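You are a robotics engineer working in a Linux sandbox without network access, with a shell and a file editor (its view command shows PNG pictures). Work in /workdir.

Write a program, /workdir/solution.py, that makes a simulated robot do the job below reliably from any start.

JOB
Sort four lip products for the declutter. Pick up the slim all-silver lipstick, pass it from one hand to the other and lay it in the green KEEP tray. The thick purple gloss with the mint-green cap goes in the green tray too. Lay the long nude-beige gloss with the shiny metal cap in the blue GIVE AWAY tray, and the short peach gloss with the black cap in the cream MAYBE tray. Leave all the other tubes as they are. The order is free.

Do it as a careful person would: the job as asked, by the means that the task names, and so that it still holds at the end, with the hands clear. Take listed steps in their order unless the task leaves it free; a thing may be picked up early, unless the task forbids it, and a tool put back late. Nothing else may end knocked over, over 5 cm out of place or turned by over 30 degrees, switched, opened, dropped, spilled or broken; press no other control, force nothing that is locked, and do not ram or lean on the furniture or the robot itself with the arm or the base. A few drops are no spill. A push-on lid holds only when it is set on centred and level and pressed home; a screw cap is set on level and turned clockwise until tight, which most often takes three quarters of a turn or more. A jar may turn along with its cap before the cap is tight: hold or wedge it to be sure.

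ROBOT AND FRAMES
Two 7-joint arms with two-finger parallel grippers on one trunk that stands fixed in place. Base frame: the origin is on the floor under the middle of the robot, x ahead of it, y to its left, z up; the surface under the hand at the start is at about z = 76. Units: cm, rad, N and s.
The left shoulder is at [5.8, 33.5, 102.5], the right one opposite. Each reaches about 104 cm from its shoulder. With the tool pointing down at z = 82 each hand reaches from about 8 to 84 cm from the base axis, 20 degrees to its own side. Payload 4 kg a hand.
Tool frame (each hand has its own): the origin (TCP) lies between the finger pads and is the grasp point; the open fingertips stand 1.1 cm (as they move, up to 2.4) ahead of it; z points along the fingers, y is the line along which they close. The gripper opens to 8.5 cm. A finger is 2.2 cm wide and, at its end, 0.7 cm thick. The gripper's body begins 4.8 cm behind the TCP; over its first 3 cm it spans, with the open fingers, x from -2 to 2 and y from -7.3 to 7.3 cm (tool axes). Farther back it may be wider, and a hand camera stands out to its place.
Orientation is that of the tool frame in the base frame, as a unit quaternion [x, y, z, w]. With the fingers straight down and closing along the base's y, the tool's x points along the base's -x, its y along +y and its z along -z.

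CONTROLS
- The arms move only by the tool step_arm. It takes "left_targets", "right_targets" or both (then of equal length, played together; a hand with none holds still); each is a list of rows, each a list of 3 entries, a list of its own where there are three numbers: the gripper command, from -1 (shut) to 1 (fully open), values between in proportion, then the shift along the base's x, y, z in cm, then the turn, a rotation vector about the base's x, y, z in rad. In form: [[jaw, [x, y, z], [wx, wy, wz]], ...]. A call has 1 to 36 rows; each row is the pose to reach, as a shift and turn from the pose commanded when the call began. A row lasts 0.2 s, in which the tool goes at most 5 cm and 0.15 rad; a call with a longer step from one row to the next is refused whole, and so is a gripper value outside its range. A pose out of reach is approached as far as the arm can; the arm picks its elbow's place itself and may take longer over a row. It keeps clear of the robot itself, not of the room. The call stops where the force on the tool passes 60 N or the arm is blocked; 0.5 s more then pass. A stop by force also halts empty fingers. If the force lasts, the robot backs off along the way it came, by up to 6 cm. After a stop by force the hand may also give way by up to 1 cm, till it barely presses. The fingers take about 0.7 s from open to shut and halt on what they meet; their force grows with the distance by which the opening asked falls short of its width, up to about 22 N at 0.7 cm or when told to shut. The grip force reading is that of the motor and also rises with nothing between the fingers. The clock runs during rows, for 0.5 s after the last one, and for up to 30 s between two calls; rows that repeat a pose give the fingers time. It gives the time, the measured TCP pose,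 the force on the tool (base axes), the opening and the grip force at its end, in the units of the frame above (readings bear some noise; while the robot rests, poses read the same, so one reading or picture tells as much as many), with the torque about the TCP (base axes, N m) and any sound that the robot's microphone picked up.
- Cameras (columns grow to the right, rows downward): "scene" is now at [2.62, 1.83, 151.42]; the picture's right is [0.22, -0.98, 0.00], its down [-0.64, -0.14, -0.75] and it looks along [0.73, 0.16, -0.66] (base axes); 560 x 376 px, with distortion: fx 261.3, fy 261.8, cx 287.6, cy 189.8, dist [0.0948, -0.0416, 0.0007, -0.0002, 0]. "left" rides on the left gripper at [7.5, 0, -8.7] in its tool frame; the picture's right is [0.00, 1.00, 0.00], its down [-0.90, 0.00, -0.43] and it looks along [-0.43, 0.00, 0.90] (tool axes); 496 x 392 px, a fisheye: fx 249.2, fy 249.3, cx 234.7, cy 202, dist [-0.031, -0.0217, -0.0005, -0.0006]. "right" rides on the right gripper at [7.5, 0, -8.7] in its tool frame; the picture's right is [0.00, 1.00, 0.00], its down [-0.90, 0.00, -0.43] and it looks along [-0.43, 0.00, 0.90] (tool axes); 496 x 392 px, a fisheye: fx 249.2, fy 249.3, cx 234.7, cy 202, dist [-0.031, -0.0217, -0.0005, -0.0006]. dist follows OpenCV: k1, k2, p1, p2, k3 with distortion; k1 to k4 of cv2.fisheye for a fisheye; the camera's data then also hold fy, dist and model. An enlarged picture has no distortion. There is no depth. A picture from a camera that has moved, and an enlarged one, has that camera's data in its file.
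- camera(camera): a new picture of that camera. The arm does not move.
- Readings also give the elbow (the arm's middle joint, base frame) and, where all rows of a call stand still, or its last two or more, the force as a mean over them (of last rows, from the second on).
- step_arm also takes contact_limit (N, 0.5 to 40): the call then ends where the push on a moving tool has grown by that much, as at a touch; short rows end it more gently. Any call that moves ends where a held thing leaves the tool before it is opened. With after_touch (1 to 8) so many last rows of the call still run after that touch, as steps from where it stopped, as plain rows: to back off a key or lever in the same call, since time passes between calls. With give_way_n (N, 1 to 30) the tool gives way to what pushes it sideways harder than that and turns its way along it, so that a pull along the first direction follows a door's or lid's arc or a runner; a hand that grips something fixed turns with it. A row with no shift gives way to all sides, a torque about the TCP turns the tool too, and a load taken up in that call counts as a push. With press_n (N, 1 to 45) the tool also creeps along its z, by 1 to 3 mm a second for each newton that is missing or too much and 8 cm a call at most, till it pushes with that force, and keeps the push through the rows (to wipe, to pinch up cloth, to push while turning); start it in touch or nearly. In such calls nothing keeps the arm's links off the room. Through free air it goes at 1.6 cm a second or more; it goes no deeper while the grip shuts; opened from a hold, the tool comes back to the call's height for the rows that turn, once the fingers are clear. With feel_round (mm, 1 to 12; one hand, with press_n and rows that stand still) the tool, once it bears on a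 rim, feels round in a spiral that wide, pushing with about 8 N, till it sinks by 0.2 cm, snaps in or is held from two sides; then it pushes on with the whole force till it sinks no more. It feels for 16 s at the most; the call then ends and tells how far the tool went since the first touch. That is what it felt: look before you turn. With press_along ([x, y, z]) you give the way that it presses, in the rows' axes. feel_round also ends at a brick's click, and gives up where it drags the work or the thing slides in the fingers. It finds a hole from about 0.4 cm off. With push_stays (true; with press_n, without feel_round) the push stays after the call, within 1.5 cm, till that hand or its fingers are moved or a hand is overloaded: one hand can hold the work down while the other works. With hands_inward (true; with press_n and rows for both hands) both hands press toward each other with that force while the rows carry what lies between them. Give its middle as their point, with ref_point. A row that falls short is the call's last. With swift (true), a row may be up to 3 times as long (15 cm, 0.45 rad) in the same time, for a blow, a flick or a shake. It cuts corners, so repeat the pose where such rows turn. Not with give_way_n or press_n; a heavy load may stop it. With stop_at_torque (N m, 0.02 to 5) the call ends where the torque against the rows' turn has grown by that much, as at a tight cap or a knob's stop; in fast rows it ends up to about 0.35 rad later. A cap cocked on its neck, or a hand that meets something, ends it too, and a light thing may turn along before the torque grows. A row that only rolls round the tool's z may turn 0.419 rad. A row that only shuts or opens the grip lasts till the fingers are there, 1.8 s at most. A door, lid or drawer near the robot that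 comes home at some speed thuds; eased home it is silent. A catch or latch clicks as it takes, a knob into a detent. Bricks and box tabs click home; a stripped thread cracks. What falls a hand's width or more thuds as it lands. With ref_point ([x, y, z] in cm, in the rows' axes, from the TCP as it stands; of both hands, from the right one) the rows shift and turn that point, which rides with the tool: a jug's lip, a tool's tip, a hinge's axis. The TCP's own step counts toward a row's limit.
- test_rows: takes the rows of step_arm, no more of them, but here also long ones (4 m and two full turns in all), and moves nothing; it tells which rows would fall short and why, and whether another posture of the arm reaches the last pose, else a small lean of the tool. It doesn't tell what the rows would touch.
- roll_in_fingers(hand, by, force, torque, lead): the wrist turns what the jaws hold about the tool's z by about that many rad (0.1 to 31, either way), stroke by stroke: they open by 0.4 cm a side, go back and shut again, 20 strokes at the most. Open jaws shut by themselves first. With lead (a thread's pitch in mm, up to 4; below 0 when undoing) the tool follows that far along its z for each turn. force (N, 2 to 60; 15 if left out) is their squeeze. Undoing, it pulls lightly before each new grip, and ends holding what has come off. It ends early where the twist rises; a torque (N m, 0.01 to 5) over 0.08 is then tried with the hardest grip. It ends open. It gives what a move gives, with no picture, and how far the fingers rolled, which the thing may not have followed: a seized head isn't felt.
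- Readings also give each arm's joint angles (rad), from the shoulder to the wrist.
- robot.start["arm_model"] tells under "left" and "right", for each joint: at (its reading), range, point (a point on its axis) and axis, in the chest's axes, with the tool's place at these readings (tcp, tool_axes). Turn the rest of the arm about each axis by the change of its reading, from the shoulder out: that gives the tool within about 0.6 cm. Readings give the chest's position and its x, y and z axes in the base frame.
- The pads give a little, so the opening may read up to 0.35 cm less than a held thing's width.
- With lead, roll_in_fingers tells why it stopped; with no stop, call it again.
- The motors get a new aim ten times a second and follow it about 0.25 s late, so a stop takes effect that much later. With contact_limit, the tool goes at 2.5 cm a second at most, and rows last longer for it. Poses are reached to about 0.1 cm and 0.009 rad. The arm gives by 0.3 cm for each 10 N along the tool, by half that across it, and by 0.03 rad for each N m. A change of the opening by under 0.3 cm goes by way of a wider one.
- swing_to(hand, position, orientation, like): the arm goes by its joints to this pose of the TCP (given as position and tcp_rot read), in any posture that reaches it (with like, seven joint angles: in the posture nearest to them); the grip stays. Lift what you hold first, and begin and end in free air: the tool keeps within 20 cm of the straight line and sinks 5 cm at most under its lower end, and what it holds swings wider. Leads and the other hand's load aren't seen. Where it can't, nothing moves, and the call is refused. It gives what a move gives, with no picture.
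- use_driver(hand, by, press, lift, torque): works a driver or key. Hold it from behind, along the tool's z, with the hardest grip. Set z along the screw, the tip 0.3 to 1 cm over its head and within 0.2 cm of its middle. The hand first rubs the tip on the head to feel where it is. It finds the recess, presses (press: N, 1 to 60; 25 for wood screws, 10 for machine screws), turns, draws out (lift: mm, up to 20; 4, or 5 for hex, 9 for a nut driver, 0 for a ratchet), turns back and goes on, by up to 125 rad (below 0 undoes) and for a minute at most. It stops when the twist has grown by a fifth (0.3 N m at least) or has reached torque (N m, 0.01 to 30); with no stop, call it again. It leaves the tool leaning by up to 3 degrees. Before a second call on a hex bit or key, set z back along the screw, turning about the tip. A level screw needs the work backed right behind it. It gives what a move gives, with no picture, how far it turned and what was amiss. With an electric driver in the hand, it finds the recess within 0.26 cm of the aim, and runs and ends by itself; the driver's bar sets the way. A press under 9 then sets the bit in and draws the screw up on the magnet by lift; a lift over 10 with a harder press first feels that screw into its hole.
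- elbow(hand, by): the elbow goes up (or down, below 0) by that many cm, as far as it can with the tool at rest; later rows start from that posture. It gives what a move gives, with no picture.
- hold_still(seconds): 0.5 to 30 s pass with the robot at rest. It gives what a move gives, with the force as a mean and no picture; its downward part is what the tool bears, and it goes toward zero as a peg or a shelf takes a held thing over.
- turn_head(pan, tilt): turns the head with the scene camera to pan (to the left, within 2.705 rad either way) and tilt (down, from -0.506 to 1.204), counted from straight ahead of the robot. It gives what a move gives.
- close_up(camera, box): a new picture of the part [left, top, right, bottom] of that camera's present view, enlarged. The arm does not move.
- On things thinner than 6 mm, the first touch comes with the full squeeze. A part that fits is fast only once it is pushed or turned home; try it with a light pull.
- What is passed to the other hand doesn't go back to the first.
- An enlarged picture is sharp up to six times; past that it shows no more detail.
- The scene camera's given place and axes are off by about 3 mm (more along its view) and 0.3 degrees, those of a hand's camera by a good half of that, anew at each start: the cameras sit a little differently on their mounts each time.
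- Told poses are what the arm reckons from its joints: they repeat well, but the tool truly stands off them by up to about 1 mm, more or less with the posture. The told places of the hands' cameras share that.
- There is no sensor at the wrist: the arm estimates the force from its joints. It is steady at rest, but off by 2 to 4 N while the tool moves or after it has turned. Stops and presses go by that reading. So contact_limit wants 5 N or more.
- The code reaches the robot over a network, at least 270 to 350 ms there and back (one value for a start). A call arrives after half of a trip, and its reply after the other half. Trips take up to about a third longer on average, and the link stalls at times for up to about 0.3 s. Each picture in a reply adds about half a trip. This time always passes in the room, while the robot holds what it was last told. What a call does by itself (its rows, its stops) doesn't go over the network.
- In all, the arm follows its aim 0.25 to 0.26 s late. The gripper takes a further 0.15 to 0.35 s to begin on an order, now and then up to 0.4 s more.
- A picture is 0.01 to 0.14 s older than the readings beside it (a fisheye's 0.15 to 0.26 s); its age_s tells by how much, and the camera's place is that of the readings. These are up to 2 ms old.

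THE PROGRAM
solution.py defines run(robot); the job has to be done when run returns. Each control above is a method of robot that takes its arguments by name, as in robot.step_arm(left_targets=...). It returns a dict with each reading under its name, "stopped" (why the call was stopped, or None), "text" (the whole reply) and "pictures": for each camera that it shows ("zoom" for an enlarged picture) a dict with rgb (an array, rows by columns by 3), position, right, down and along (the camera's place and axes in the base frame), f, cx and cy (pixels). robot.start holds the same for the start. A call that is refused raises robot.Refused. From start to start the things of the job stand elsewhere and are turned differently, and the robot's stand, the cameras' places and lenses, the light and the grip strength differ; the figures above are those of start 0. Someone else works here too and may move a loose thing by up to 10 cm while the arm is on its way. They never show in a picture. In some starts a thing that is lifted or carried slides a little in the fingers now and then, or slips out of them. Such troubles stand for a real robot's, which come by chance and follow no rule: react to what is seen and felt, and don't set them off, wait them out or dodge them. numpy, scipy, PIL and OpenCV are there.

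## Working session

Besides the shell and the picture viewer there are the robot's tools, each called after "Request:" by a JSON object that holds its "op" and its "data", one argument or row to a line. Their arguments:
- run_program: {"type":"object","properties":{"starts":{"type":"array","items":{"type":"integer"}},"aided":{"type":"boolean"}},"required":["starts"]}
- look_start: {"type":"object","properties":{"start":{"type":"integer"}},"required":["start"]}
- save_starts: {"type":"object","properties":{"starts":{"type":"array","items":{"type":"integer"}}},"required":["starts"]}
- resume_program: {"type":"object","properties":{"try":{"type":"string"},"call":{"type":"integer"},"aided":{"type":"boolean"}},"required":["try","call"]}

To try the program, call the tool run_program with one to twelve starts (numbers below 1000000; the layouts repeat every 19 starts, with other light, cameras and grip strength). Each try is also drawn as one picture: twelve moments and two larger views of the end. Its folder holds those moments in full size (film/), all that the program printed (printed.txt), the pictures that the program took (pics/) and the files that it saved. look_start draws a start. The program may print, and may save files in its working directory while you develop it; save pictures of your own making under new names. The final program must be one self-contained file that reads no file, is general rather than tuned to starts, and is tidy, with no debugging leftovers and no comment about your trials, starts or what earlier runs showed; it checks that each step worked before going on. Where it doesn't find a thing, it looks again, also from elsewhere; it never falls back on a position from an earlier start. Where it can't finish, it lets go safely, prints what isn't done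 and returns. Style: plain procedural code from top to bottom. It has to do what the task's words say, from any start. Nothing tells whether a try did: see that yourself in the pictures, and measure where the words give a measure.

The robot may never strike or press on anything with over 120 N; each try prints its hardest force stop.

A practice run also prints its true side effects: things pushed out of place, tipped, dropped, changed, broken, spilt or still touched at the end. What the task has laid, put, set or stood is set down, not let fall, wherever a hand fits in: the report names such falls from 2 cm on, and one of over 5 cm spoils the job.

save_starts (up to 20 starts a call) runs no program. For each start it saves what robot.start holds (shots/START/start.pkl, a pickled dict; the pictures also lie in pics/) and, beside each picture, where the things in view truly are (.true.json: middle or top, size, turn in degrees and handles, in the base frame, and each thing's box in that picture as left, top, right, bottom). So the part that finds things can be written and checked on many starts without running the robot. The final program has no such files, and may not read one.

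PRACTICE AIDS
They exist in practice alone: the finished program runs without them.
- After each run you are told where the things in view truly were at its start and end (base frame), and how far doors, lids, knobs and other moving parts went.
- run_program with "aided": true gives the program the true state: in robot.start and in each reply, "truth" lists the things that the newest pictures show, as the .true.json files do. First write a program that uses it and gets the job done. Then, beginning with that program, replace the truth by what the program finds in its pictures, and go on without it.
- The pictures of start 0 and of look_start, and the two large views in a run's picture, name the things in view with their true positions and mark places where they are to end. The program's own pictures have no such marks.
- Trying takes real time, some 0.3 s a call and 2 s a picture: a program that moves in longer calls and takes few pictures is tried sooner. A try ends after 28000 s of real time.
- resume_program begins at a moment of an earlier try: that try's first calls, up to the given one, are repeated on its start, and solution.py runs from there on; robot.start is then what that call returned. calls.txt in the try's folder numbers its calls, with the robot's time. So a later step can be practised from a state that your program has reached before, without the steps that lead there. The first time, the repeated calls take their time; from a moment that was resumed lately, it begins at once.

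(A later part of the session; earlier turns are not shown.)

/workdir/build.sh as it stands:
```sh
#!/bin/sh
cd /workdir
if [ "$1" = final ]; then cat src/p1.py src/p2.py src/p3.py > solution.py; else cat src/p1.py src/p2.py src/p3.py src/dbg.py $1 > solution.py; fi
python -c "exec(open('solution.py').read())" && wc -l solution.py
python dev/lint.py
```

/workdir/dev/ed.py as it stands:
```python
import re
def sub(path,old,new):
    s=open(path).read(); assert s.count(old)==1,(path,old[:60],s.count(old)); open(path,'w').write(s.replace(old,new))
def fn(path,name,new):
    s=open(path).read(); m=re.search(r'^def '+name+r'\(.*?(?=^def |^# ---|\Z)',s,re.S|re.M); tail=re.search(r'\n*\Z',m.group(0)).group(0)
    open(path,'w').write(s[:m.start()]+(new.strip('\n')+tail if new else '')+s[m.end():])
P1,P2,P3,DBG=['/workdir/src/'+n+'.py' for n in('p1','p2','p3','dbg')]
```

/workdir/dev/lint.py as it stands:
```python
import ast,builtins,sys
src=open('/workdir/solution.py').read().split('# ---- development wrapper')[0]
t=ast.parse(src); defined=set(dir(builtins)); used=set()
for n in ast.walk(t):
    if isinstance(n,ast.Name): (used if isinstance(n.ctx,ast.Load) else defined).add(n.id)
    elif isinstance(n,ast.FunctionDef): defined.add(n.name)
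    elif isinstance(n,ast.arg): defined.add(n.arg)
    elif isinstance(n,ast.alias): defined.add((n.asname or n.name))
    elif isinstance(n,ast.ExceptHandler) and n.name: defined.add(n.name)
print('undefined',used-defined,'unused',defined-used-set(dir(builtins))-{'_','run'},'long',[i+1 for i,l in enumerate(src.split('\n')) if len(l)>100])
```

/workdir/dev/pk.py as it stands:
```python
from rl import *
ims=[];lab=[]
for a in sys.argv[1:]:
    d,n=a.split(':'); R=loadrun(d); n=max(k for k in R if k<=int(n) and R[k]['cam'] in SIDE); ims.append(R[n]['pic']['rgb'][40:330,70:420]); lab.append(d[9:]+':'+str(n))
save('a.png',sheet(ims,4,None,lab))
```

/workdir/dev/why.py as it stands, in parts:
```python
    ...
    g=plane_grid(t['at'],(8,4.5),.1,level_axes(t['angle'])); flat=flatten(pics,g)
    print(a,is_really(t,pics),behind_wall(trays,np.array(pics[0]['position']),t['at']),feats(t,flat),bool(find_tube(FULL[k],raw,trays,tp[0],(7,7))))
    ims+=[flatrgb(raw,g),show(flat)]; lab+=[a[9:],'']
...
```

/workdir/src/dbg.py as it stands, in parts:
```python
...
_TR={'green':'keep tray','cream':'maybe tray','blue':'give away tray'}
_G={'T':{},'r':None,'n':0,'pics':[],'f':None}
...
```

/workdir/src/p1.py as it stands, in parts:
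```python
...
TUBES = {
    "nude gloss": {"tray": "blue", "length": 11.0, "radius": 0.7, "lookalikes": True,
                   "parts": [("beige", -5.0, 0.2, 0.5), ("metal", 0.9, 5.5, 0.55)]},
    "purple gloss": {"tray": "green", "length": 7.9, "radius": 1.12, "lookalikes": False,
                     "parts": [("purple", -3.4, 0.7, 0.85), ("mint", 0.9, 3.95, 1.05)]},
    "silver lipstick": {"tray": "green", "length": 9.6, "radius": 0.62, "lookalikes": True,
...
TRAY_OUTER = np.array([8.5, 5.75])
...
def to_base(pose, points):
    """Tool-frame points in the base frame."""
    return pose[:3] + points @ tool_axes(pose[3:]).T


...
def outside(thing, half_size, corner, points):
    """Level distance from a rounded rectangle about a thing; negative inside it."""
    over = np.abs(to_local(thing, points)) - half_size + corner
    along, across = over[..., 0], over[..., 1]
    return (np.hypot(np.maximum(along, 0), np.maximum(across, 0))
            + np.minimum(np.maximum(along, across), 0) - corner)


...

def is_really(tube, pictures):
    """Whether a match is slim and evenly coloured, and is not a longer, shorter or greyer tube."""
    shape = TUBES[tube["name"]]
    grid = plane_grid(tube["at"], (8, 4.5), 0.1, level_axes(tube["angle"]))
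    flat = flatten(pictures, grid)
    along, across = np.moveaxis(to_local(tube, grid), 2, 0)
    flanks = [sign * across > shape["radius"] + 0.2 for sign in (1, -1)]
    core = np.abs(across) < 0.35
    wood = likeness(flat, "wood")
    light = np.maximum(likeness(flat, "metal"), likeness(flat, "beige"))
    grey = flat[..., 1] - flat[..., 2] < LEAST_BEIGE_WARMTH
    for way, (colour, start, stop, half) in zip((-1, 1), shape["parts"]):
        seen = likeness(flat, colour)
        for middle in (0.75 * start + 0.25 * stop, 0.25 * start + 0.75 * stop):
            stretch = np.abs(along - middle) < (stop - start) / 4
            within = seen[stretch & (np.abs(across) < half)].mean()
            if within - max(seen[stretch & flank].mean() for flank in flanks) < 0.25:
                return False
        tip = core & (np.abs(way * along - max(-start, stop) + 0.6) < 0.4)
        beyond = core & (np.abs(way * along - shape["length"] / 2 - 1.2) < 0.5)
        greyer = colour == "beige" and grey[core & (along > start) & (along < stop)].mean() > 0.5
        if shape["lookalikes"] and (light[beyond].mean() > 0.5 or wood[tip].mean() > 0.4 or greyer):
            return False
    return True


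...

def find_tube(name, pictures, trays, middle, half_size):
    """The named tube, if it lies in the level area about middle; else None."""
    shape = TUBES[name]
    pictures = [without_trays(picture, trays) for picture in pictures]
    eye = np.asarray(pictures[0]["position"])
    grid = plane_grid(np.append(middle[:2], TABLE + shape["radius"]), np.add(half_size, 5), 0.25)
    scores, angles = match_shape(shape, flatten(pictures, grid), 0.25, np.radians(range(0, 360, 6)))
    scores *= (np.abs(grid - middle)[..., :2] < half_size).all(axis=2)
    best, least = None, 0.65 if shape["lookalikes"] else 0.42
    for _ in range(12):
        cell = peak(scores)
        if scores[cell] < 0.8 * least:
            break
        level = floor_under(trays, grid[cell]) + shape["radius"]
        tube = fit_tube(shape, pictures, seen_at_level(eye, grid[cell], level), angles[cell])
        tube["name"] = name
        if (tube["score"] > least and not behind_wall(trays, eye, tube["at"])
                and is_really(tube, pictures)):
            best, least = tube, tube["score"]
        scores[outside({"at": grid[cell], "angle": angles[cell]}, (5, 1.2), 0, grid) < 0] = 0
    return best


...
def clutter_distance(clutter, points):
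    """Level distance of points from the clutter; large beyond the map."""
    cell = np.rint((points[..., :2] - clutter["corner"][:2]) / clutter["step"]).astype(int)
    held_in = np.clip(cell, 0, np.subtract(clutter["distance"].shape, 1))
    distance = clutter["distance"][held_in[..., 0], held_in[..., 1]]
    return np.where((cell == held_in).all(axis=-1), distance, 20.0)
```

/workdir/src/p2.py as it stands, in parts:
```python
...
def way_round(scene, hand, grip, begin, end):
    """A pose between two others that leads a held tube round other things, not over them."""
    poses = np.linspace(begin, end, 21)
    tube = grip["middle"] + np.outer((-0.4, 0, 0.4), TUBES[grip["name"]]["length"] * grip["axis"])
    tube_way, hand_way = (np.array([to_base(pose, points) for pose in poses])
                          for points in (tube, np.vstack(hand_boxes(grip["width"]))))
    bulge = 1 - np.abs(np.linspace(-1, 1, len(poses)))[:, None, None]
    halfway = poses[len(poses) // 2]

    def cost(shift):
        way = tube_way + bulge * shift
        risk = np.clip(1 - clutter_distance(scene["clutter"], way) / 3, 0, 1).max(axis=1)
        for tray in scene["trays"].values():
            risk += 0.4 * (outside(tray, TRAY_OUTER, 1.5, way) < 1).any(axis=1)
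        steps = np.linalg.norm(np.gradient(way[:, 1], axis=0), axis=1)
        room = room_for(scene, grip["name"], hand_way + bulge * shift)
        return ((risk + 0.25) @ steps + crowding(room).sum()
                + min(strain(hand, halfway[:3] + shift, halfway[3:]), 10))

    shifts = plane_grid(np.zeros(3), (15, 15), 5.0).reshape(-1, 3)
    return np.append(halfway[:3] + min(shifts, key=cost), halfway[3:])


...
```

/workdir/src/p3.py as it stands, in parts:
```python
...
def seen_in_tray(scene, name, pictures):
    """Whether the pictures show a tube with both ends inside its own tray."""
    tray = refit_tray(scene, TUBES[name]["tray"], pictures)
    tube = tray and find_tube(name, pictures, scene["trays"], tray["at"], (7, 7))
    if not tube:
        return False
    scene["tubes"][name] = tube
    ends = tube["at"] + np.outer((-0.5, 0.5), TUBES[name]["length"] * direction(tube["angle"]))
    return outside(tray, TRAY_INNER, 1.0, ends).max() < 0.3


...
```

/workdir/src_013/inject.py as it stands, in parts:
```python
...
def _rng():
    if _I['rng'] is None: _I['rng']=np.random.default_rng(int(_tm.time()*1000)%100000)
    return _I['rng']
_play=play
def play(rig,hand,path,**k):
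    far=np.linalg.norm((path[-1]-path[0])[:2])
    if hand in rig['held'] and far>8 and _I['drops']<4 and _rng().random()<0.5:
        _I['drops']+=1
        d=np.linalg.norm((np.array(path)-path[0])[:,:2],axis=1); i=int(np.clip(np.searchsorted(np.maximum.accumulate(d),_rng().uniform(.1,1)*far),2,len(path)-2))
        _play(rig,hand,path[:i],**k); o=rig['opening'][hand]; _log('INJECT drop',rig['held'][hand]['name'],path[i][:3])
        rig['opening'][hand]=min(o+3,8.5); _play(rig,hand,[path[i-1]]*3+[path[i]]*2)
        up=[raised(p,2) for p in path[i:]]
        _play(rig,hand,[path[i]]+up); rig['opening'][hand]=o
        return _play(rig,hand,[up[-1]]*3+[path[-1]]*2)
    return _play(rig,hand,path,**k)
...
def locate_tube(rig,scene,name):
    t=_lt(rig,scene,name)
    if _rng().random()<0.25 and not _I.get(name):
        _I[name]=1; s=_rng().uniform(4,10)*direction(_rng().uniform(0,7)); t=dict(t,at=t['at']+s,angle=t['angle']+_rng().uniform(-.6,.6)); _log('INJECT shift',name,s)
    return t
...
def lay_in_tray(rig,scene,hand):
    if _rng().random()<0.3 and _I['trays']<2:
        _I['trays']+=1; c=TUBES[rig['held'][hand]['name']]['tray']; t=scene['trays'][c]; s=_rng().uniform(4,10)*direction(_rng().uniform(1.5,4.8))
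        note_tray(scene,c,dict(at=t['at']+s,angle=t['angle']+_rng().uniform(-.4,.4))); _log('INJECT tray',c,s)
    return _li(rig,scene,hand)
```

View /workdir/v/a.png

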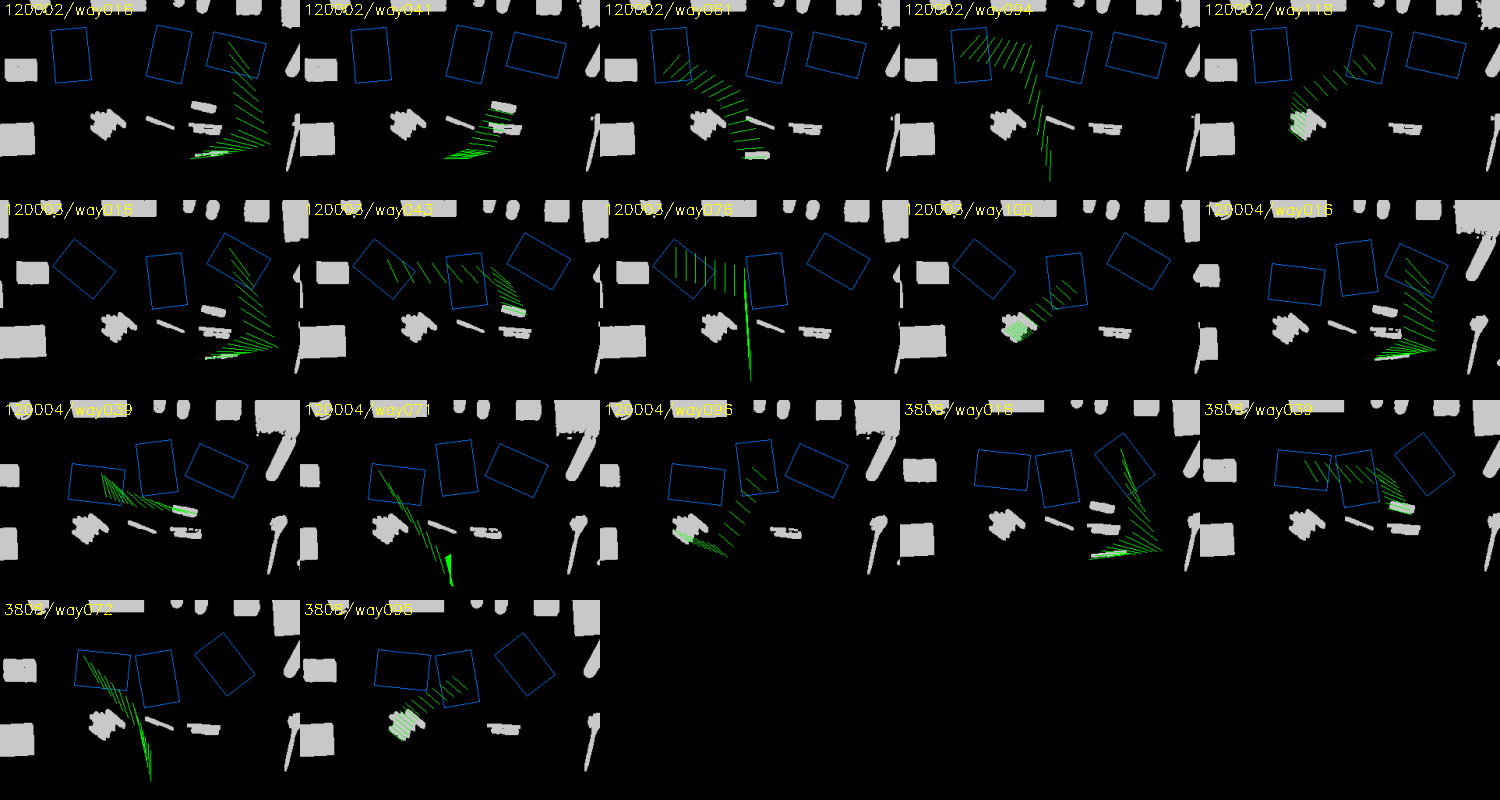

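```bash
cd /workdir/dev && python - <<'EOF'
from ed import *
sub(P2,'''np.clip(1 - clutter_distance(scene["clutter"], way) / 3, 0, 1).max(axis=1)''','''np.clip(1 - clutter_distance(scene["clutter"], way) / 2, 0, 1).sum(axis=1)''')
sub(P2,'''risk += 0.4 * (outside(tray, TRAY_OUTER, 1.5, way) < 1).any(axis=1)''','''risk += 0.25 * (outside(tray, TRAY_OUTER, 1.5, way) < 1).sum(axis=1)''')
sub(P2,'(15, 15), 5.0)','(24, 24), 4.0)')
EOF
python why.py 015_start120003:24:nude 015_start120003:26:nude 015_start120004:79:silver 015_start120002:133:purple 015_start120002:142:silver 015_start120003:115:silver 015_start120004:111:silver 015_start3808:110:silver
```

```text
015_start120003:24:nude False False [ 0.74  0.76  0.25 -0.02  0.77  0.06  0.    0.73  0.95  0.77  0.68] False
015_start120003:26:nude True False [ 0.82  0.81  0.24 -0.02  0.83  0.05  0.    0.97  0.98  0.77  0.58] True
015_start120004:79:silver True False [ 0.58  1.08  0.   -0.02  0.99  0.03 -0.01  0.59  0.69  0.62  0.39] False
015_start120002:133:purple False False [ 0.39  0.41  0.03  0.07  0.3  -0.42 -0.08  0.28  0.21  0.41  0.76] False
015_start120002:142:silver True False [ 0.63  1.33 -0.07  0.11  0.97 -0.04  0.11  0.5   0.55  0.42  0.51] False
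015_start120003:115:silver False False [ 0.26  0.83 -0.09  0.12  0.35 -0.03  0.2   0.21  0.38  0.21  0.08] False
015_start120004:111:silver False False [ 0.37  0.33 -0.02  0.19  0.83 -0.08  0.06  0.54  0.46  0.34  0.16] False
015_start3808:110:silver False False [ 0.31  0.44 -0.02  0.2   0.87 -0.09  0.07  0.39  0.46  0.31  0.15] False
```

View /workdir/v/a.png

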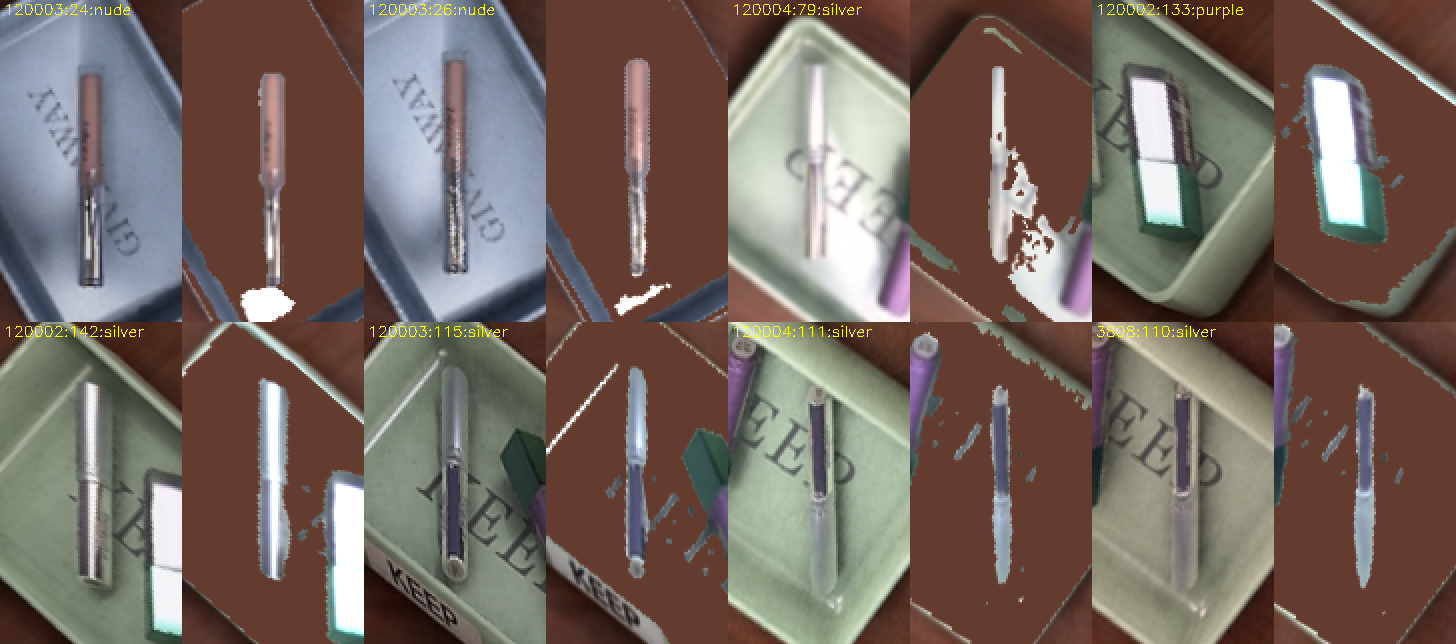

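```bash
cd /workdir/dev && python - <<'EOF'
from ed import *
sub(P1,'''def is_really(tube, pictures):
    """Whether a match is slim and evenly coloured, and is not a longer, shorter or greyer tube."""''','''def is_really(tube, pictures, strict):
    """Whether a match is slim and even in colour; if strict, also no longer, shorter or greyer."""''')
sub(P1,'''if shape["lookalikes"] and (light''','''if strict and (light''')
sub(P1,'''def find_tube(name, pictures, trays, middle, half_size):''','''def find_tube(name, pictures, trays, middle, half_size, among_others=True):''')
sub(P1,'''    best, least = None, 0.65 if shape["lookalikes"] else 0.42
''','''    strict = among_others and shape["lookalikes"]
    best, least = None, 0.65 if strict else 0.42
''')
sub(P1,'and is_really(tube, pictures)):','and is_really(tube, pictures, strict)):')
sub(P3,'''    tube = tray and find_tube(name, pictures, scene["trays"], tray["at"], (7, 7))
''','''    tube = tray and find_tube(name, pictures, scene["trays"], tray["at"], (7, 7),
                              among_others=False)
''')
sub('/workdir/dev/why.py','is_really(t,pics)','is_really(t,pics,TUBES[t["name"]]["lookalikes"])')
I='/workdir/src/inject.py'
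sub(I,"        _play(rig,hand,path[:i],**k);","""        if _rng().random()<.65:
            m=np.array([to_base(p,rig['held'][hand]['middle']) for p in path]); rim=np.min([outside({'at':np.array(t['top']),'angle':np.radians(t['yaw'])},TRAY_OUTER,1.5,m) for n,t in _G['T'].items() if n in _TR.values()],axis=0)
            w=np.flatnonzero(rim<_rng().uniform(-2.5,3.5))
            if len(w) and w[0]>3: i=min(w[0]+1,len(path)-2)
        _play(rig,hand,path[:i],**k);""")
sub(I,"_rng().random()<0.25 and","_rng().random()<0.1 and")
sub(I,"_rng().random()<0.3 and","_rng().random()<0.1 and")
EOF
cd .. && ./build.sh src/inject.py
```

```text
1223 solution.py
undefined set() unused set() long []
```

Request:
{"op": "run_program", "data": {
  "starts": [3801,3802,3805,3808,3810,3813],
  "aided": true
}}

```text
start 3801: the program ran to its end; ended at 2801 s after 1102 calls; force stops 0; side effects: tray maybe was pushed out of place; picture: runs/016_start3801/film.png
truly, at the start (base frame, cm): slim cherry lipstick middle [62.0, 0.4, 76.6], turned -22.0 degrees; keep tray top [84.7, 28.7, 76.4], turned 19.0 degrees; orchid shimmer lip gloss middle [67.5, -12.1, 77.1], turned -14.0 degrees; nude lip gloss middle [52.9, -11.5, 76.7], turned -174.0 degrees; give away tray top [83.9, -18.3, 76.4], turned 8.0 degrees; peach mini lip gloss middle [59.0, 21.3, 76.7], turned -39.0 degrees; maybe tray top [83.5, 7.9, 76.4], turned -16.0 degrees; nude lip gloss wand middle [53.1, -13.4, 76.7], turned -174.0 degrees; clear lip gloss wand middle [60.3, -12.1, 76.7], turned 176.0 degrees; pink mini lip gloss middle [60.1, 20.3, 76.6], turned -39.0 degrees; peach mini lip gloss wand middle [60.0, 22.5, 76.7], turned -39.0 degrees; coral lip gloss middle [61.7, -13.2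, 76.7], turned -4.0 degrees; clear lip gloss middle [60.4, -10.2, 76.7], turned 176.0 degrees; pink mini lip gloss wand middle [60.9, 21.3, 76.6], turned -39.0 degrees; dusty rose lip gloss middle [61.9, 20.3, 76.7], turned -40.0 degrees; plum lip gloss middle [62.7, 18.9, 76.7], turned -40.0 degrees
truly, at the end (base frame, cm): slim cherry lipstick middle [80.5, 28.3, 77.0], turned 126.0 degrees; keep tray top [84.7, 28.7, 76.4], turned 19.0 degrees; orchid shimmer lip gloss middle [50.1, -1.4, 76.9], turned 180.0 degrees; nude lip gloss middle [85.8, -18.4, 77.1], turned -90.0 degrees; give away tray top [83.9, -18.3, 76.4], turned 8.0 degrees; maybe tray top [55.5, 19.4, 77.3], turned -50.0 degrees; glass of water middle [50.0, -50.0, 80.6], turned -90.0 degrees; makeup brush middle [56.0, -39.0, 77.6], turned -10.0 degrees; swatch tile middle [58.0, 50.5, 76.3], turned -87.0 degrees; maybe tray middle [55.4, 19.3, 78.3], turned -50.0 degrees; peach mini lip gloss wand middle [60.4, 22.7, 77.1], turned -52.0 degrees; digital scale tare button middle [57.0, -66.4, 77.9], slid to -0.0 (shut 0.0, open 0.2); pink mini lip gloss wand middle [61.1, 21.2, 76.6], turned -44.0 degrees; dusty rose lip gloss wand middle [63.2, 21.4, 76.7], turned -40.0 degrees; dusty rose lip gloss middle [62.1, 20.1, 76.7], turned -40.0 degrees; digital scale middle [66.0, -61.5, 76.9], turned -94.0 degrees
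truly, parts that move: digital scale tare button slides from 0 (shut) to 2 (open) mm: -0 at the start, -0 to -0 on the way, -0 at the end; spray button slides from 0 (shut) to 6 (open) mm: -0 at the start, -0 to -0 on the way, -0 at the end; pocket mirror lid turns from 0 (shut) to 125 (open) degrees: -0 at the start, -0 to -0 on the way, -0 at the end; lip palette lid turns from 0 (shut) to 125 (open) degrees: -0 at the start, -0 to -0 on the way, -0 at the end

start 3802: the program ran to its end; ended at 703 s after 303 calls; force stops 0; side effects: tray keep was pushed out of place; picture: runs/016_start3802/film.png
truly, at the start (base frame, cm): slim cherry lipstick middle [62.0, -9.6, 76.6], turned -22.0 degrees; keep tray top [76.9, 22.4, 76.4], turned 176.0 degrees; orchid shimmer lip gloss middle [67.5, -22.1, 77.1], turned -14.0 degrees; nude lip gloss middle [52.9, -21.5, 76.7], turned -174.0 degrees; give away tray top [84.0, -31.0, 76.4], turned 20.0 degrees; peach mini lip gloss middle [59.0, 11.3, 76.7], turned -39.0 degrees; maybe tray top [77.0, -4.8, 76.4], turned 83.0 degrees; nude lip gloss wand middle [53.1, -23.4, 76.7], turned -174.0 degrees; peach mini lip gloss wand middle [60.0, 12.5, 76.7], turned -39.0 degrees; pink mini lip gloss middle [60.1, 10.3, 76.6], turned -39.0 degrees; pink mini lip gloss wand middle [60.9, 11.3, 76.6], turned -39.0 degrees; dusty rose lip gloss middle [61.9, 10.3, 76.7], turned -40.0 degrees; clear lip gloss wand middle [60.3, -22.1, 76.7], turned 176.0 degrees; plum lip gloss middle [62.7, 8.9, 76.7], turned -40.0 degrees; dusty rose lip gloss wand middle [63.0, 11.6, 76.7], turned -40.0 degrees; coral lip gloss middle [61.7, -23.2, 76.7], turned -4.0 degrees
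truly, at the end (base frame, cm): slim cherry lipstick middle [61.4, -4.2, 77.0], turned 0.0 degrees; keep tray top [56.6, -6.2, 76.4], turned 90.0 degrees; orchid shimmer lip gloss middle [49.8, 1.2, 76.9], turned 0.0 degrees; nude lip gloss middle [84.7, -31.5, 77.1], turned 84.0 degrees; give away tray top [84.0, -31.0, 76.4], turned 20.0 degrees; peach mini lip gloss middle [75.7, -5.6, 77.1], turned -91.0 degrees; maybe tray top [77.0, -4.8, 76.4], turned 83.0 degrees; swatch tile middle [58.0, 40.5, 76.3], turned -87.0 degrees; glass of water middle [50.0, -60.0, 80.6], turned -90.0 degrees; makeup brush middle [56.0, -49.0, 77.6], turned -10.0 degrees; clear lip gloss wand middle [60.3, -22.1, 76.7], turned 176.0 degrees; coral lip gloss middle [61.7, -23.2, 76.7], turned -4.0 degrees; cotton pad middle [60.3, 63.6, 76.3], its own corners [[57.1, 69.0, 76.3], [55.4, 60.8, 76.3], [63.5, 58.2, 76.3], [65.2, 66.6, 76.3]], 100% lying open; clear lip gloss middle [60.4, -20.2, 76.7], turned 176.0 degrees; dispenser dish middle [71.5, 61.5, 85.1], slid to -0.0 (shut 0.0, open 0.8); coral lip gloss wand middle [61.9, -21.4, 76.7], turned -4.0 degrees
truly, parts that move: dispenser dish slides from 0 (shut) to 8 (open) mm: -0 at the start, -0 to -0 on the way, -0 at the end; spray button slides from 0 (shut) to 6 (open) mm: -0 at the start, -0 to -0 on the way, -0 at the end; pocket mirror lid turns from 0 (shut) to 125 (open) degrees: -0 at the start, -0 to -0 on the way, -0 at the end; lip palette lid turns from 0 (shut) to 125 (open) degrees: -0 at the start, -0 to -0 on the way, -0 at the end

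start 3805: the program ran to its end; ended at 389 s after 159 calls; force stops 0; side effects: none; picture: runs/016_start3805/film.png
truly, at the start (base frame, cm): slim cherry lipstick middle [62.0, -4.6, 76.6], turned -22.0 degrees; keep tray top [76.1, 20.7, 76.4], turned -92.0 degrees; orchid shimmer lip gloss middle [67.5, -17.1, 77.1], turned -14.0 degrees; nude lip gloss middle [52.9, -16.5, 76.7], turned -174.0 degrees; give away tray top [85.2, -19.5, 76.4], turned 92.0 degrees; peach mini lip gloss middle [59.0, 16.3, 76.7], turned -39.0 degrees; maybe tray top [86.2, 0.0, 76.4], turned -91.0 degrees; nude lip gloss wand middle [53.1, -18.4, 76.7], turned -174.0 degrees; clear lip gloss wand middle [60.3, -17.1, 76.7], turned 176.0 degrees; coral lip gloss middle [61.7, -18.2, 76.7], turned -4.0 degrees; clear lip gloss middle [60.4, -15.2, 76.7], turned 176.0 degrees; coral lip gloss wand middle [61.9, -16.4, 76.7], turned -4.0 degrees; pink mini lip gloss middle [60.1, 15.3, 76.6], turned -39.0 degrees; peach mini lip gloss wand middle [60.0, 17.5, 76.7], turned -39.0 degrees; dusty rose lip gloss middle [61.9, 15.3, 76.7], turned -40.0 degrees; pink mini lip gloss wand middle [60.9, 16.3, 76.6], turned -39.0 degrees
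truly, at the end (base frame, cm): slim cherry lipstick middle [74.3, 23.0, 77.0], turned 126.0 degrees; keep tray top [76.1, 20.7, 76.4], turned -92.0 degrees; orchid shimmer lip gloss middle [75.1, 17.6, 77.5], turned -60.0 degrees; nude lip gloss middle [86.0, -18.5, 77.1], turned 143.0 degrees; give away tray top [85.2, -19.5, 76.4], turned 92.0 degrees; peach mini lip gloss middle [82.5, 1.4, 77.1], turned -14.0 degrees; maybe tray top [86.2, 0.0, 76.4], turned -91.0 degrees; glass of water middle [50.0, -55.0, 80.6], turned -90.0 degrees; makeup brush middle [56.0, -44.0, 77.6], turned -10.0 degrees; swatch tile middle [58.0, 45.5, 76.3], turned -87.0 degrees; clear lip gloss wand middle [60.3, -17.1, 76.7], turned 176.0 degrees; coral lip gloss middle [61.7, -18.2, 76.7], turned -4.0 degrees; pink mini lip gloss wand middle [60.9, 16.3, 76.6], turned -39.0 degrees; spray button middle [80.0, -44.0, 89.2], slid to -0.0 (shut 0.0, open 0.6); digital scale tare button middle [57.0, -71.4, 77.9], slid to -0.0 (shut 0.0, open 0.2); pink mini lip gloss middle [60.1, 15.3, 76.6], turned -39.0 degrees
truly, parts that move: spray button slides from 0 (shut) to 6 (open) mm: -0 at the start, -0 to -0 on the way, -0 at the end; pocket mirror lid turns from 0 (shut) to 125 (open) degrees: -0 at the start, -0 to -0 on the way, -0 at the end; digital scale tare button slides from 0 (shut) to 2 (open) mm: -0 at the start, -0 to -0 on the way, -0 at the end

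start 3808: the program ran to its end; ended at 381 s after 160 calls; force stops 0; side effects: none; picture: runs/016_start3808/film.png
truly, at the start (base frame, cm): slim cherry lipstick middle [62.0, -4.6, 76.6], turned -22.0 degrees; keep tray top [80.1, 15.9, 76.4], turned 84.0 degrees; orchid shimmer lip gloss middle [67.5, -17.1, 77.1], turned -14.0 degrees; nude lip gloss middle [52.9, -16.5, 76.7], turned -174.0 degrees; give away tray top [81.7, -23.0, 76.4], turned -143.0 degrees; peach mini lip gloss middle [59.0, 16.3, 76.7], turned -39.0 degrees; maybe tray top [77.3, -1.8, 76.4], turned -171.0 degrees; pink mini lip gloss middle [60.1, 15.3, 76.6], turned -39.0 degrees; dusty rose lip gloss middle [61.9, 15.3, 76.7], turned -40.0 degrees; peach mini lip gloss wand middle [60.0, 17.5, 76.7], turned -39.0 degrees; plum lip gloss middle [62.7, 13.9, 76.7], turned -40.0 degrees; pink mini lip gloss wand middle [60.9, 16.3, 76.6], turned -39.0 degrees; pearl lip oil middle [63.6, 10.8, 76.9], turned -40.0 degrees; nude lip gloss wand middle [53.1, -18.4, 76.7], turned -174.0 degrees; slim lilac lip gloss middle [64.1, 13.6, 76.5], turned -41.0 degrees; dusty rose lip gloss wand middle [63.0, 16.6, 76.7], turned -40.0 degrees
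truly, at the end (base frame, cm): slim cherry lipstick middle [77.9, 16.5, 77.0], turned 150.0 degrees; keep tray top [80.1, 15.9, 76.4], turned 84.0 degrees; orchid shimmer lip gloss middle [80.4, 13.1, 77.4], turned -37.0 degrees; nude lip gloss middle [83.0, -22.4, 77.1], turned 114.0 degrees; give away tray top [81.7, -23.0, 76.4], turned -143.0 degrees; peach mini lip gloss middle [74.5, -3.8, 77.1], turned -36.0 degrees; maybe tray top [77.3, -1.8, 76.4], turned -171.0 degrees; glass of water middle [50.0, -55.0, 80.6], turned -90.0 degrees; makeup brush middle [56.0, -44.0, 77.6], turned -10.0 degrees; swatch tile middle [58.0, 45.5, 76.3], turned -87.0 degrees; clear lip gloss wand middle [60.3, -17.1, 76.7], turned 176.0 degrees; coral lip gloss middle [61.7, -18.2, 76.7], turned -4.0 degrees; pink mini lip gloss wand middle [60.9, 16.3, 76.6], turned -39.0 degrees; spray button middle [80.0, -44.0, 89.2], slid to -0.0 (shut 0.0, open 0.6); digital scale tare button middle [57.0, -71.4, 77.9], slid to -0.0 (shut 0.0, open 0.2); pink mini lip gloss middle [60.1, 15.3, 76.6], turned -39.0 degrees
truly, parts that move: spray button slides from 0 (shut) to 6 (open) mm: -0 at the start, -0 to -0 on the way, -0 at the end; pocket mirror lid turns from 0 (shut) to 125 (open) degrees: -0 at the start, -0 to -0 on the way, -0 at the end; digital scale tare button slides from 0 (shut) to 2 (open) mm: -0 at the start, -0 to -0 on the way, -0 at the end

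start 3810: the program ran to its end; ended at 450 s after 195 calls; force stops 0; side effects: none; picture: runs/016_start3810/film.png
truly, at the start (base frame, cm): slim cherry lipstick middle [67.0, -4.6, 76.6], turned -22.0 degrees; keep tray top [95.0, 20.7, 76.4], turned 94.0 degrees; orchid shimmer lip gloss middle [72.5, -17.1, 77.1], turned -14.0 degrees; nude lip gloss middle [57.9, -16.5, 76.7], turned -174.0 degrees; give away tray top [79.8, -30.6, 76.4], turned 176.0 degrees; peach mini lip gloss middle [64.0, 16.3, 76.7], turned -39.0 degrees; maybe tray top [84.3, 0.6, 76.4], turned 2.0 degrees; nude lip gloss wand middle [58.1, -18.4, 76.7], turned -174.0 degrees; pink mini lip gloss middle [65.1, 15.3, 76.6], turned -39.0 degrees; peach mini lip gloss wand middle [65.0, 17.5, 76.7], turned -39.0 degrees; dusty rose lip gloss middle [66.9, 15.3, 76.7], turned -40.0 degrees; pink mini lip gloss wand middle [65.9, 16.3, 76.6], turned -39.0 degrees; plum lip gloss middle [67.7, 13.8, 76.7], turned -40.0 degrees; pearl lip oil middle [68.6, 10.8, 76.9], turned -40.0 degrees; slim lilac lip gloss middle [69.1, 13.6, 76.5], turned -41.0 degrees; dusty rose lip gloss wand middle [68.0, 16.6, 76.7], turned -40.0 degrees
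truly, at the end (base frame, cm): slim cherry lipstick middle [93.0, 19.6, 77.0], turned 59.0 degrees; keep tray top [95.0, 20.7, 76.4], turned 94.0 degrees; orchid shimmer lip gloss middle [95.9, 23.6, 77.5], turned 84.0 degrees; nude lip gloss middle [81.3, -30.5, 77.1], turned -90.0 degrees; give away tray top [79.8, -30.6, 76.4], turned 176.0 degrees; peach mini lip gloss middle [81.1, -1.4, 77.1], turned -35.0 degrees; maybe tray top [84.3, 0.6, 76.4], turned 2.0 degrees; glass of water middle [55.0, -55.0, 80.6], turned -90.0 degrees; makeup brush middle [61.0, -44.0, 77.6], turned -10.0 degrees; swatch tile middle [63.0, 45.5, 76.3], turned -87.0 degrees; clear lip gloss wand middle [64.5, -17.0, 76.7], turned 172.0 degrees; coral lip gloss middle [66.9, -17.9, 76.7], turned -4.0 degrees; digital scale tare button middle [62.0, -71.4, 77.9], slid to -0.0 (shut 0.0, open 0.2); pink mini lip gloss wand middle [65.9, 16.3, 76.6], turned -39.0 degrees; pink mini lip gloss middle [65.1, 15.3, 76.6], turned -39.0 degrees; clear lip gloss middle [64.8, -15.0, 76.7], turned 172.0 degrees
truly, parts that move: digital scale tare button slides from 0 (shut) to 2 (open) mm: -0 at the start, -0 to -0 on the way, -0 at the end; spray button slides from 0 (shut) to 6 (open) mm: -0 at the start, -0 to -0 on the way, -0 at the end; lip palette lid turns from 0 (shut) to 125 (open) degrees: -0 at the start, -0 to -0 on the way, -0 at the end

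start 3813: the program ran to its end; ended at 392 s after 164 calls; force stops 0; side effects: none; picture: runs/016_start3813/film.png
truly, at the start (base frame, cm): slim cherry lipstick middle [67.0, -9.6, 76.6], turned -22.0 degrees; keep tray top [92.4, 19.5, 76.4], turned 73.0 degrees; orchid shimmer lip gloss middle [72.5, -22.1, 77.1], turned -14.0 degrees; nude lip gloss middle [57.9, -21.5, 76.7], turned -174.0 degrees; give away tray top [83.0, -24.7, 76.4], turned 87.0 degrees; peach mini lip gloss middle [64.0, 11.3, 76.7], turned -39.0 degrees; maybe tray top [92.7, -3.5, 76.4], turned -159.0 degrees; peach mini lip gloss wand middle [65.0, 12.5, 76.7], turned -39.0 degrees; nude lip gloss wand middle [58.1, -23.4, 76.7], turned -174.0 degrees; pink mini lip gloss middle [65.1, 10.3, 76.6], turned -39.0 degrees; pink mini lip gloss wand middle [65.9, 11.3, 76.6], turned -39.0 degrees; dusty rose lip gloss middle [66.9, 10.3, 76.7], turned -40.0 degrees; dusty rose lip gloss wand middle [68.0, 11.6, 76.7], turned -40.0 degrees; plum lip gloss middle [67.7, 8.8, 76.7], turned -40.0 degrees; clear lip gloss middle [65.4, -20.2, 76.7], turned 176.0 degrees; clear lip gloss wand middle [65.3, -22.1, 76.7], turned 176.0 degrees
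truly, at the end (base frame, cm): slim cherry lipstick middle [54.0, 11.3, 76.6], turned 94.0 degrees; keep tray top [92.4, 19.5, 76.4], turned 73.0 degrees; orchid shimmer lip gloss middle [92.9, 16.4, 77.4], turned 66.0 degrees; nude lip gloss middle [83.9, -23.2, 77.1], turned 144.0 degrees; give away tray top [83.0, -24.7, 76.4], turned 87.0 degrees; peach mini lip gloss middle [87.4, -1.6, 77.1], turned -110.0 degrees; maybe tray top [92.7, -3.5, 76.4], turned -159.0 degrees; glass of water middle [55.0, -60.0, 80.6], turned -90.0 degrees; swatch tile middle [63.0, 40.5, 76.3], turned -87.0 degrees; makeup brush middle [61.0, -49.0, 77.6], turned -10.0 degrees; clear lip gloss wand middle [65.3, -22.1, 76.7], turned 176.0 degrees; coral lip gloss middle [66.7, -23.2, 76.7], turned -4.0 degrees; cotton pad middle [65.3, 63.6, 76.3], its own corners [[62.1, 69.0, 76.3], [60.4, 60.8, 76.3], [68.5, 58.2, 76.3], [70.2, 66.6, 76.3]], 100% lying open; clear lip gloss middle [65.4, -20.2, 76.7], turned 176.0 degrees; coral lip gloss wand middle [66.9, -21.4, 76.7], turned -4.0 degrees; slim cherry lipstick cap middle [58.8, 11.7, 76.6], turned 94.0 degrees
truly, parts that move: spray button slides from 0 (shut) to 6 (open) mm: -0 at the start, -0 to -0 on the way, -0 at the end; dispenser dish slides from 0 (shut) to 8 (open) mm: -0 at the start, -0 to -0 on the way, -0 at the end; lip palette lid turns from 0 (shut) to 125 (open) degrees: -0 at the start, -0 to -0 on the way, -0 at the end
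```

```bash
cd /workdir/runs && for s in 3801 3802; do echo == $s; n=$(grep -n MOVED 016_start$s/log.txt | head -1 | cut -d: -f1); sed -n "$((n-17)),$((n+3))p" 016_start$s/log.txt | cut -c1-170; done; echo == 3813; grep -E "silver|INJECT|PRINT" 016_start3813/log.txt | cut -c1-170
```

```text
== 3801
[68 t164] find1 purple gloss [ 67.56 -10.93  77.12] 77 s0.97 err [0.02 0.23] 1 z77.1 tilt90
[68 t164] grasp left c3.6 p40 ends0 mid[-0.32  0.    1.76] ax[-0.77 -0.   -0.64] tray 4.6
[73 t174] jaw left 1.14 w 2.32 F 43.3 [-0.8, 0.8, 0.7] [67.78 -9.96 78.69]
[74 t175] place left c0.6 [ 86.9   29.06  79.08 -30.    40.     0.  ]
[74 t175] via left [67.77 -9.91] [65.34 -2.43] [86.9  29.06]
[75 t181] INJECT drop purple gloss [82.11 22.06 83.18]
[76 t183] INHAND left purple gloss [-1.6   5.51  4.76] dtilt -0 w 4.12
[77 t185] INHAND left purple gloss [-2.28 13.74  6.85] dtilt 0 w 4.12
[78 t188] INHAND left purple gloss [-1.03 13.78  5.17] dtilt -0 w 1.12
[79 t190] jaw left 4.24 w 4.2 F 0.2 [-0.7, 0.0, 1.0] [86.91 29.02 83.11]
[79 t190] PRINT A step failed: the left hand has not got the purple gloss.
[86 t195] find5 purple gloss [81.65 15.09 77.12] 164 s0.88 err [-0.98  0.68] 1 z76.9 tilt90
[86 t195] grasp left c10.8 p20 ends0 mid[0.   0.   1.75] ax[-0.94 -0.   -0.34] tray 4.6
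[88 t208] tray 1 cream [83.38  7.71] 164 err [-0.12 -0.19  0.07]
[88 t208] find1 purple gloss [80.63 16.16 77.12] 164 s0.82 err [ 0.31 -0.04] 1 z76.9 tilt90
[88 t208] grasp left c9.5 p15 ends0 mid[0.   0.   1.68] ax[-0.97 -0.   -0.26] tray 4.6
[92 t216] move off left [-0.08 -0.17  0.07 -0.01  0.    0.01] goal [80.08 16.23 78.74 -0.3   0.26  0.  ] [0.134, 1.166, -0.26, 0.773, 0.269, 0.96, -0.03]
[93 t223] MOVED maybe tray [83.5, 7.9, 76.4] [83.5, 8.2, 76.4] -16.0 -17.0
[93 t223] jaw left 1.14 w 2.72 F 42.6 [1.0, 2.0, 0.1] [80.   16.18 78.83]
[94 t224] jaw left 4.24 w 4.2 F 0.1 [1.5, 0.1, -1.5] [80.03 16.19 78.73]
[94 t224] PRINT A step failed: the left hand has not got the purple gloss.
== 3802
[188 t436] tray 1 cream [77.27 -4.39] 84 err [0.27 0.41 0.73]
[188 t436] place right c0.0 [76.58 -5.58 79.16  0.   15.    0.  ]
[191 t443] jaw right 2.10 w 2.11 F 0.0 [1.3, -0.6, -0.6] [76.57 -5.62 79.24]
[194 t447] tray 1 cream [77.25 -4.36] 83 err [0.25 0.44 0.31]
[194 t447] find1 peach gloss [77.33 -5.02 77.1 ] 0 s0.69 err [0.27 0.6 ] 1 z77.1 tilt90
[201 t454] find5 nude gloss [ 83.56 -31.31  77.1 ] 174 s0.67 err [-0.43 -0.07] 0 z77.1 tilt90
[201 t454] find5 purple gloss [70.54 15.35 77.12] -1 s0.91 err [0.21 0.12] 2 z76.9 tilt90
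[201 t454] grasp left c13.1 p10 ends0 mid[-2.95  0.    1.07] ax[0.98 0.   0.17] tray 4.6
[203 t475] tray 1 green [76.73 22.25] -4 err [-0.17 -0.15  0.02]
[203 t475] find1 purple gloss [69.92 15.12 77.12] 0 s0.81 err [-0.4  -0.14] 3 z76.9 tilt90
[203 t475] grasp left c13.0 p10 ends0 mid[0.98 0.   1.77] ax[0.98 0.   0.17] tray 3.6
[205 t479] tray 1 green [76.67 22.27] -4 err [-0.23 -0.13 -0.05]
[205 t479] find1 purple gloss [69.96 15.14 77.12] -1 s0.82 err [-0.36 -0.12] 2 z76.9 tilt90
[205 t479] grasp left c13.3 p5 ends0 mid[-2.99  0.    1.25] ax[1.   0.   0.09] tray 4.6
[207 t482] tray 1 green [76.71 22.3 ] -4 err [-0.19 -0.1   0.2 ]
[207 t482] find1 purple gloss [69.84 15.24 77.12] -2 s0.79 err [-0.49 -0.03] 1 z76.9 tilt90
[207 t482] grasp left c13.3 p5 ends0 mid[-2.99  0.    1.25] ax[1.   0.   0.09] tray 4.6
[212 t495] MOVED keep tray [76.9, 22.4, 76.4] [76.9, 21.8, 76.4] 176.0 177.0
[212 t495] move off left [0.15 0.14 0.23 0.   0.   0.  ] goal [72.58 15.09 78.64 -0.04  0.09  0.  ] [0.201, 1.103, -0.194, 0.874, 0.227, 1.093, -0.339]
[212 t495] jaw left 1.14 w 2.69 F 34.7 [-1.4, 2.4, 2.9] [72.73 15.23 78.87]
[213 t497] MOVED keep tray [76.9, 21.8, 76.4] [76.5, 21.5, 78.9] 177.0 177.0
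== 3813
[40 t94] INJECT drop purple gloss [55.52 -4.87 83.04]
[44 t102] PRINT A step failed: the right hand has not got the purple gloss.
[60 t141] INJECT drop purple gloss [86.67 17.7  83.18]
[64 t150] PRINT A step failed: the left hand has not got the purple gloss.
[94 t203] find5 silver lipstick [68.68 -7.85 76.62] 68 s0.89 err [-0.2  -0.91] 0 z76.6 tilt90
[96 t216] find1 silver lipstick [67.72 -7.66 76.62] 69 s0.89 err [-0.38  0.06] 1 z76.6 tilt90
[102 t227] INHAND right silver lipstick [ 0.47 -0.05  0.06] dtilt -1 w 1.24
[104 t240] INHAND right silver lipstick [ 0.22  1.01 -0.58] dtilt -1 w 1.24
[110 t254] INHAND left silver lipstick [-0.51  0.64  0.89] dtilt -0 w 1.15
[113 t266] INHAND left silver lipstick [0.34 0.09 0.27] dtilt 0 w 1.15
[113 t266] INJECT drop silver lipstick [56.13 14.26 82.9 ]
[114 t269] INHAND left silver lipstick [-5.19  2.78  1.61] dtilt 0 w 3.17
[115 t274] INHAND left silver lipstick [-34.5   -1.33 -20.44] dtilt -0 w 3.17
[116 t276] INHAND left silver lipstick [-33.2   -1.44 -21.99] dtilt -0 w 0.0
[117 t278] PRINT A step failed: the left hand has not got the silver lipstick.
[124 t284] find5 silver lipstick [ 83.88 -25.61  77.02] 53 s0.69 err [ 24.78 -38.91] 49 z76.6 tilt90
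[124 t284] PRINT A step failed: the silver lipstick is out of reach.
[124 t284] find5 silver lipstick [ 83.88 -25.61  77.02] 53 s0.69 err [ 24.78 -38.91] 49 z76.6 tilt90
[124 t284] PRINT A step failed: the silver lipstick is out of reach.
[124 t284] find5 silver lipstick [ 83.88 -25.61  77.02] 53 s0.69 err [ 24.78 -38.91] 49 z76.6 tilt90
[124 t284] PRINT A step failed: the silver lipstick is out of reach.
[124 t284] find5 silver lipstick [ 83.88 -25.61  77.02] 53 s0.69 err [ 24.78 -38.91] 49 z76.6 tilt90
[124 t284] PRINT A step failed: the silver lipstick is out of reach.
[152 t369] INJECT tray cream [-3.95 -2.82  0.  ]
[153 t375] INJECT drop peach gloss [87.66 -6.51 83.2 ]
[157 t383] PRINT A step failed: the right hand has not got the peach gloss.
[164 t389] find5 silver lipstick [ 83.87 -25.58  77.02] 53 s0.69 err [ 24.78 -38.87] 49 z76.6 tilt90
[164 t389] INJECT shift silver lipstick [-6.52 -0.56  0.  ]
[164 t389] PRINT A step failed: the silver lipstick is out of reach.
[164 t389] find5 silver lipstick [ 83.87 -25.58  77.02] 53 s0.69 err [ 24.78 -38.87] 49 z76.6 tilt90
[164 t389] PRINT A step failed: the silver lipstick is out of reach.
[164 t389] find5 silver lipstick [ 83.87 -25.58  77.02] 53 s0.69 err [ 24.78 -38.87] 49 z76.6 tilt90
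[164 t389] PRINT A step failed: the silver lipstick is out of reach.
[164 t389] find5 silver lipstick [ 83.87 -25.58  77.02] 53 s0.69 err [ 24.78 -38.87] 49 z76.6 tilt90
[164 t389] PRINT A step failed: the silver lipstick is out of reach.
[164 t389] find5 silver lipstick [ 83.87 -25.58  77.02] 53 s0.69 err [ 24.78 -38.87] 49 z76.6 tilt90
[164 t389] PRINT A step failed: the silver lipstick is out of reach.
[164 t389] PRINT Not done: the silver lipstick is not in the green tray.
```

```bash
cd /workdir/runs && grep -h " jaw " 01[0-6]_*/log.txt | awk '$9>10 {print $5, sprintf("%.1f",$7)}' | sort | uniq -c | awk '{printf "%s->%s x%s; ",$2,$3,$1}'; echo; grep -h " grasp " 01[125]_*/log.txt | awk '{print int(substr($5,2))}' | sort -n | uniq -c | tr '\n' ' '; cd ../dev; python why.py 016_start3813:124:silver 016_start3813:164:silver; python pk.py 016_start3801:88 016_start3801:91 016_start3802:203 016_start3802:210
```

```text
0.14->0.0 x1; 0.14->1.1 x11; 0.14->1.2 x71; 0.14->1.3 x2; 0.14->1.4 x1; 0.30->1.3 x3; 0.30->1.4 x47; 1.14->2.3 x57; 1.14->2.7 x6; 5.00->6.1 x1; 5.00->6.2 x38; 
      5 0      19 1      34 2      19 3      22 4      23 5      12 6       9 7      10 8       6 9       1 10       3 11 016_start3813:124:silver True False [ 0.63  0.45 -0.02  0.24  0.83 -0.05  0.15  0.78  0.51  0.69  0.65] False
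016_start3813:164:silver True False [ 0.61  0.45 -0.01  0.25  0.83 -0.05  0.15  0.75  0.5   0.69  0.64] False
```

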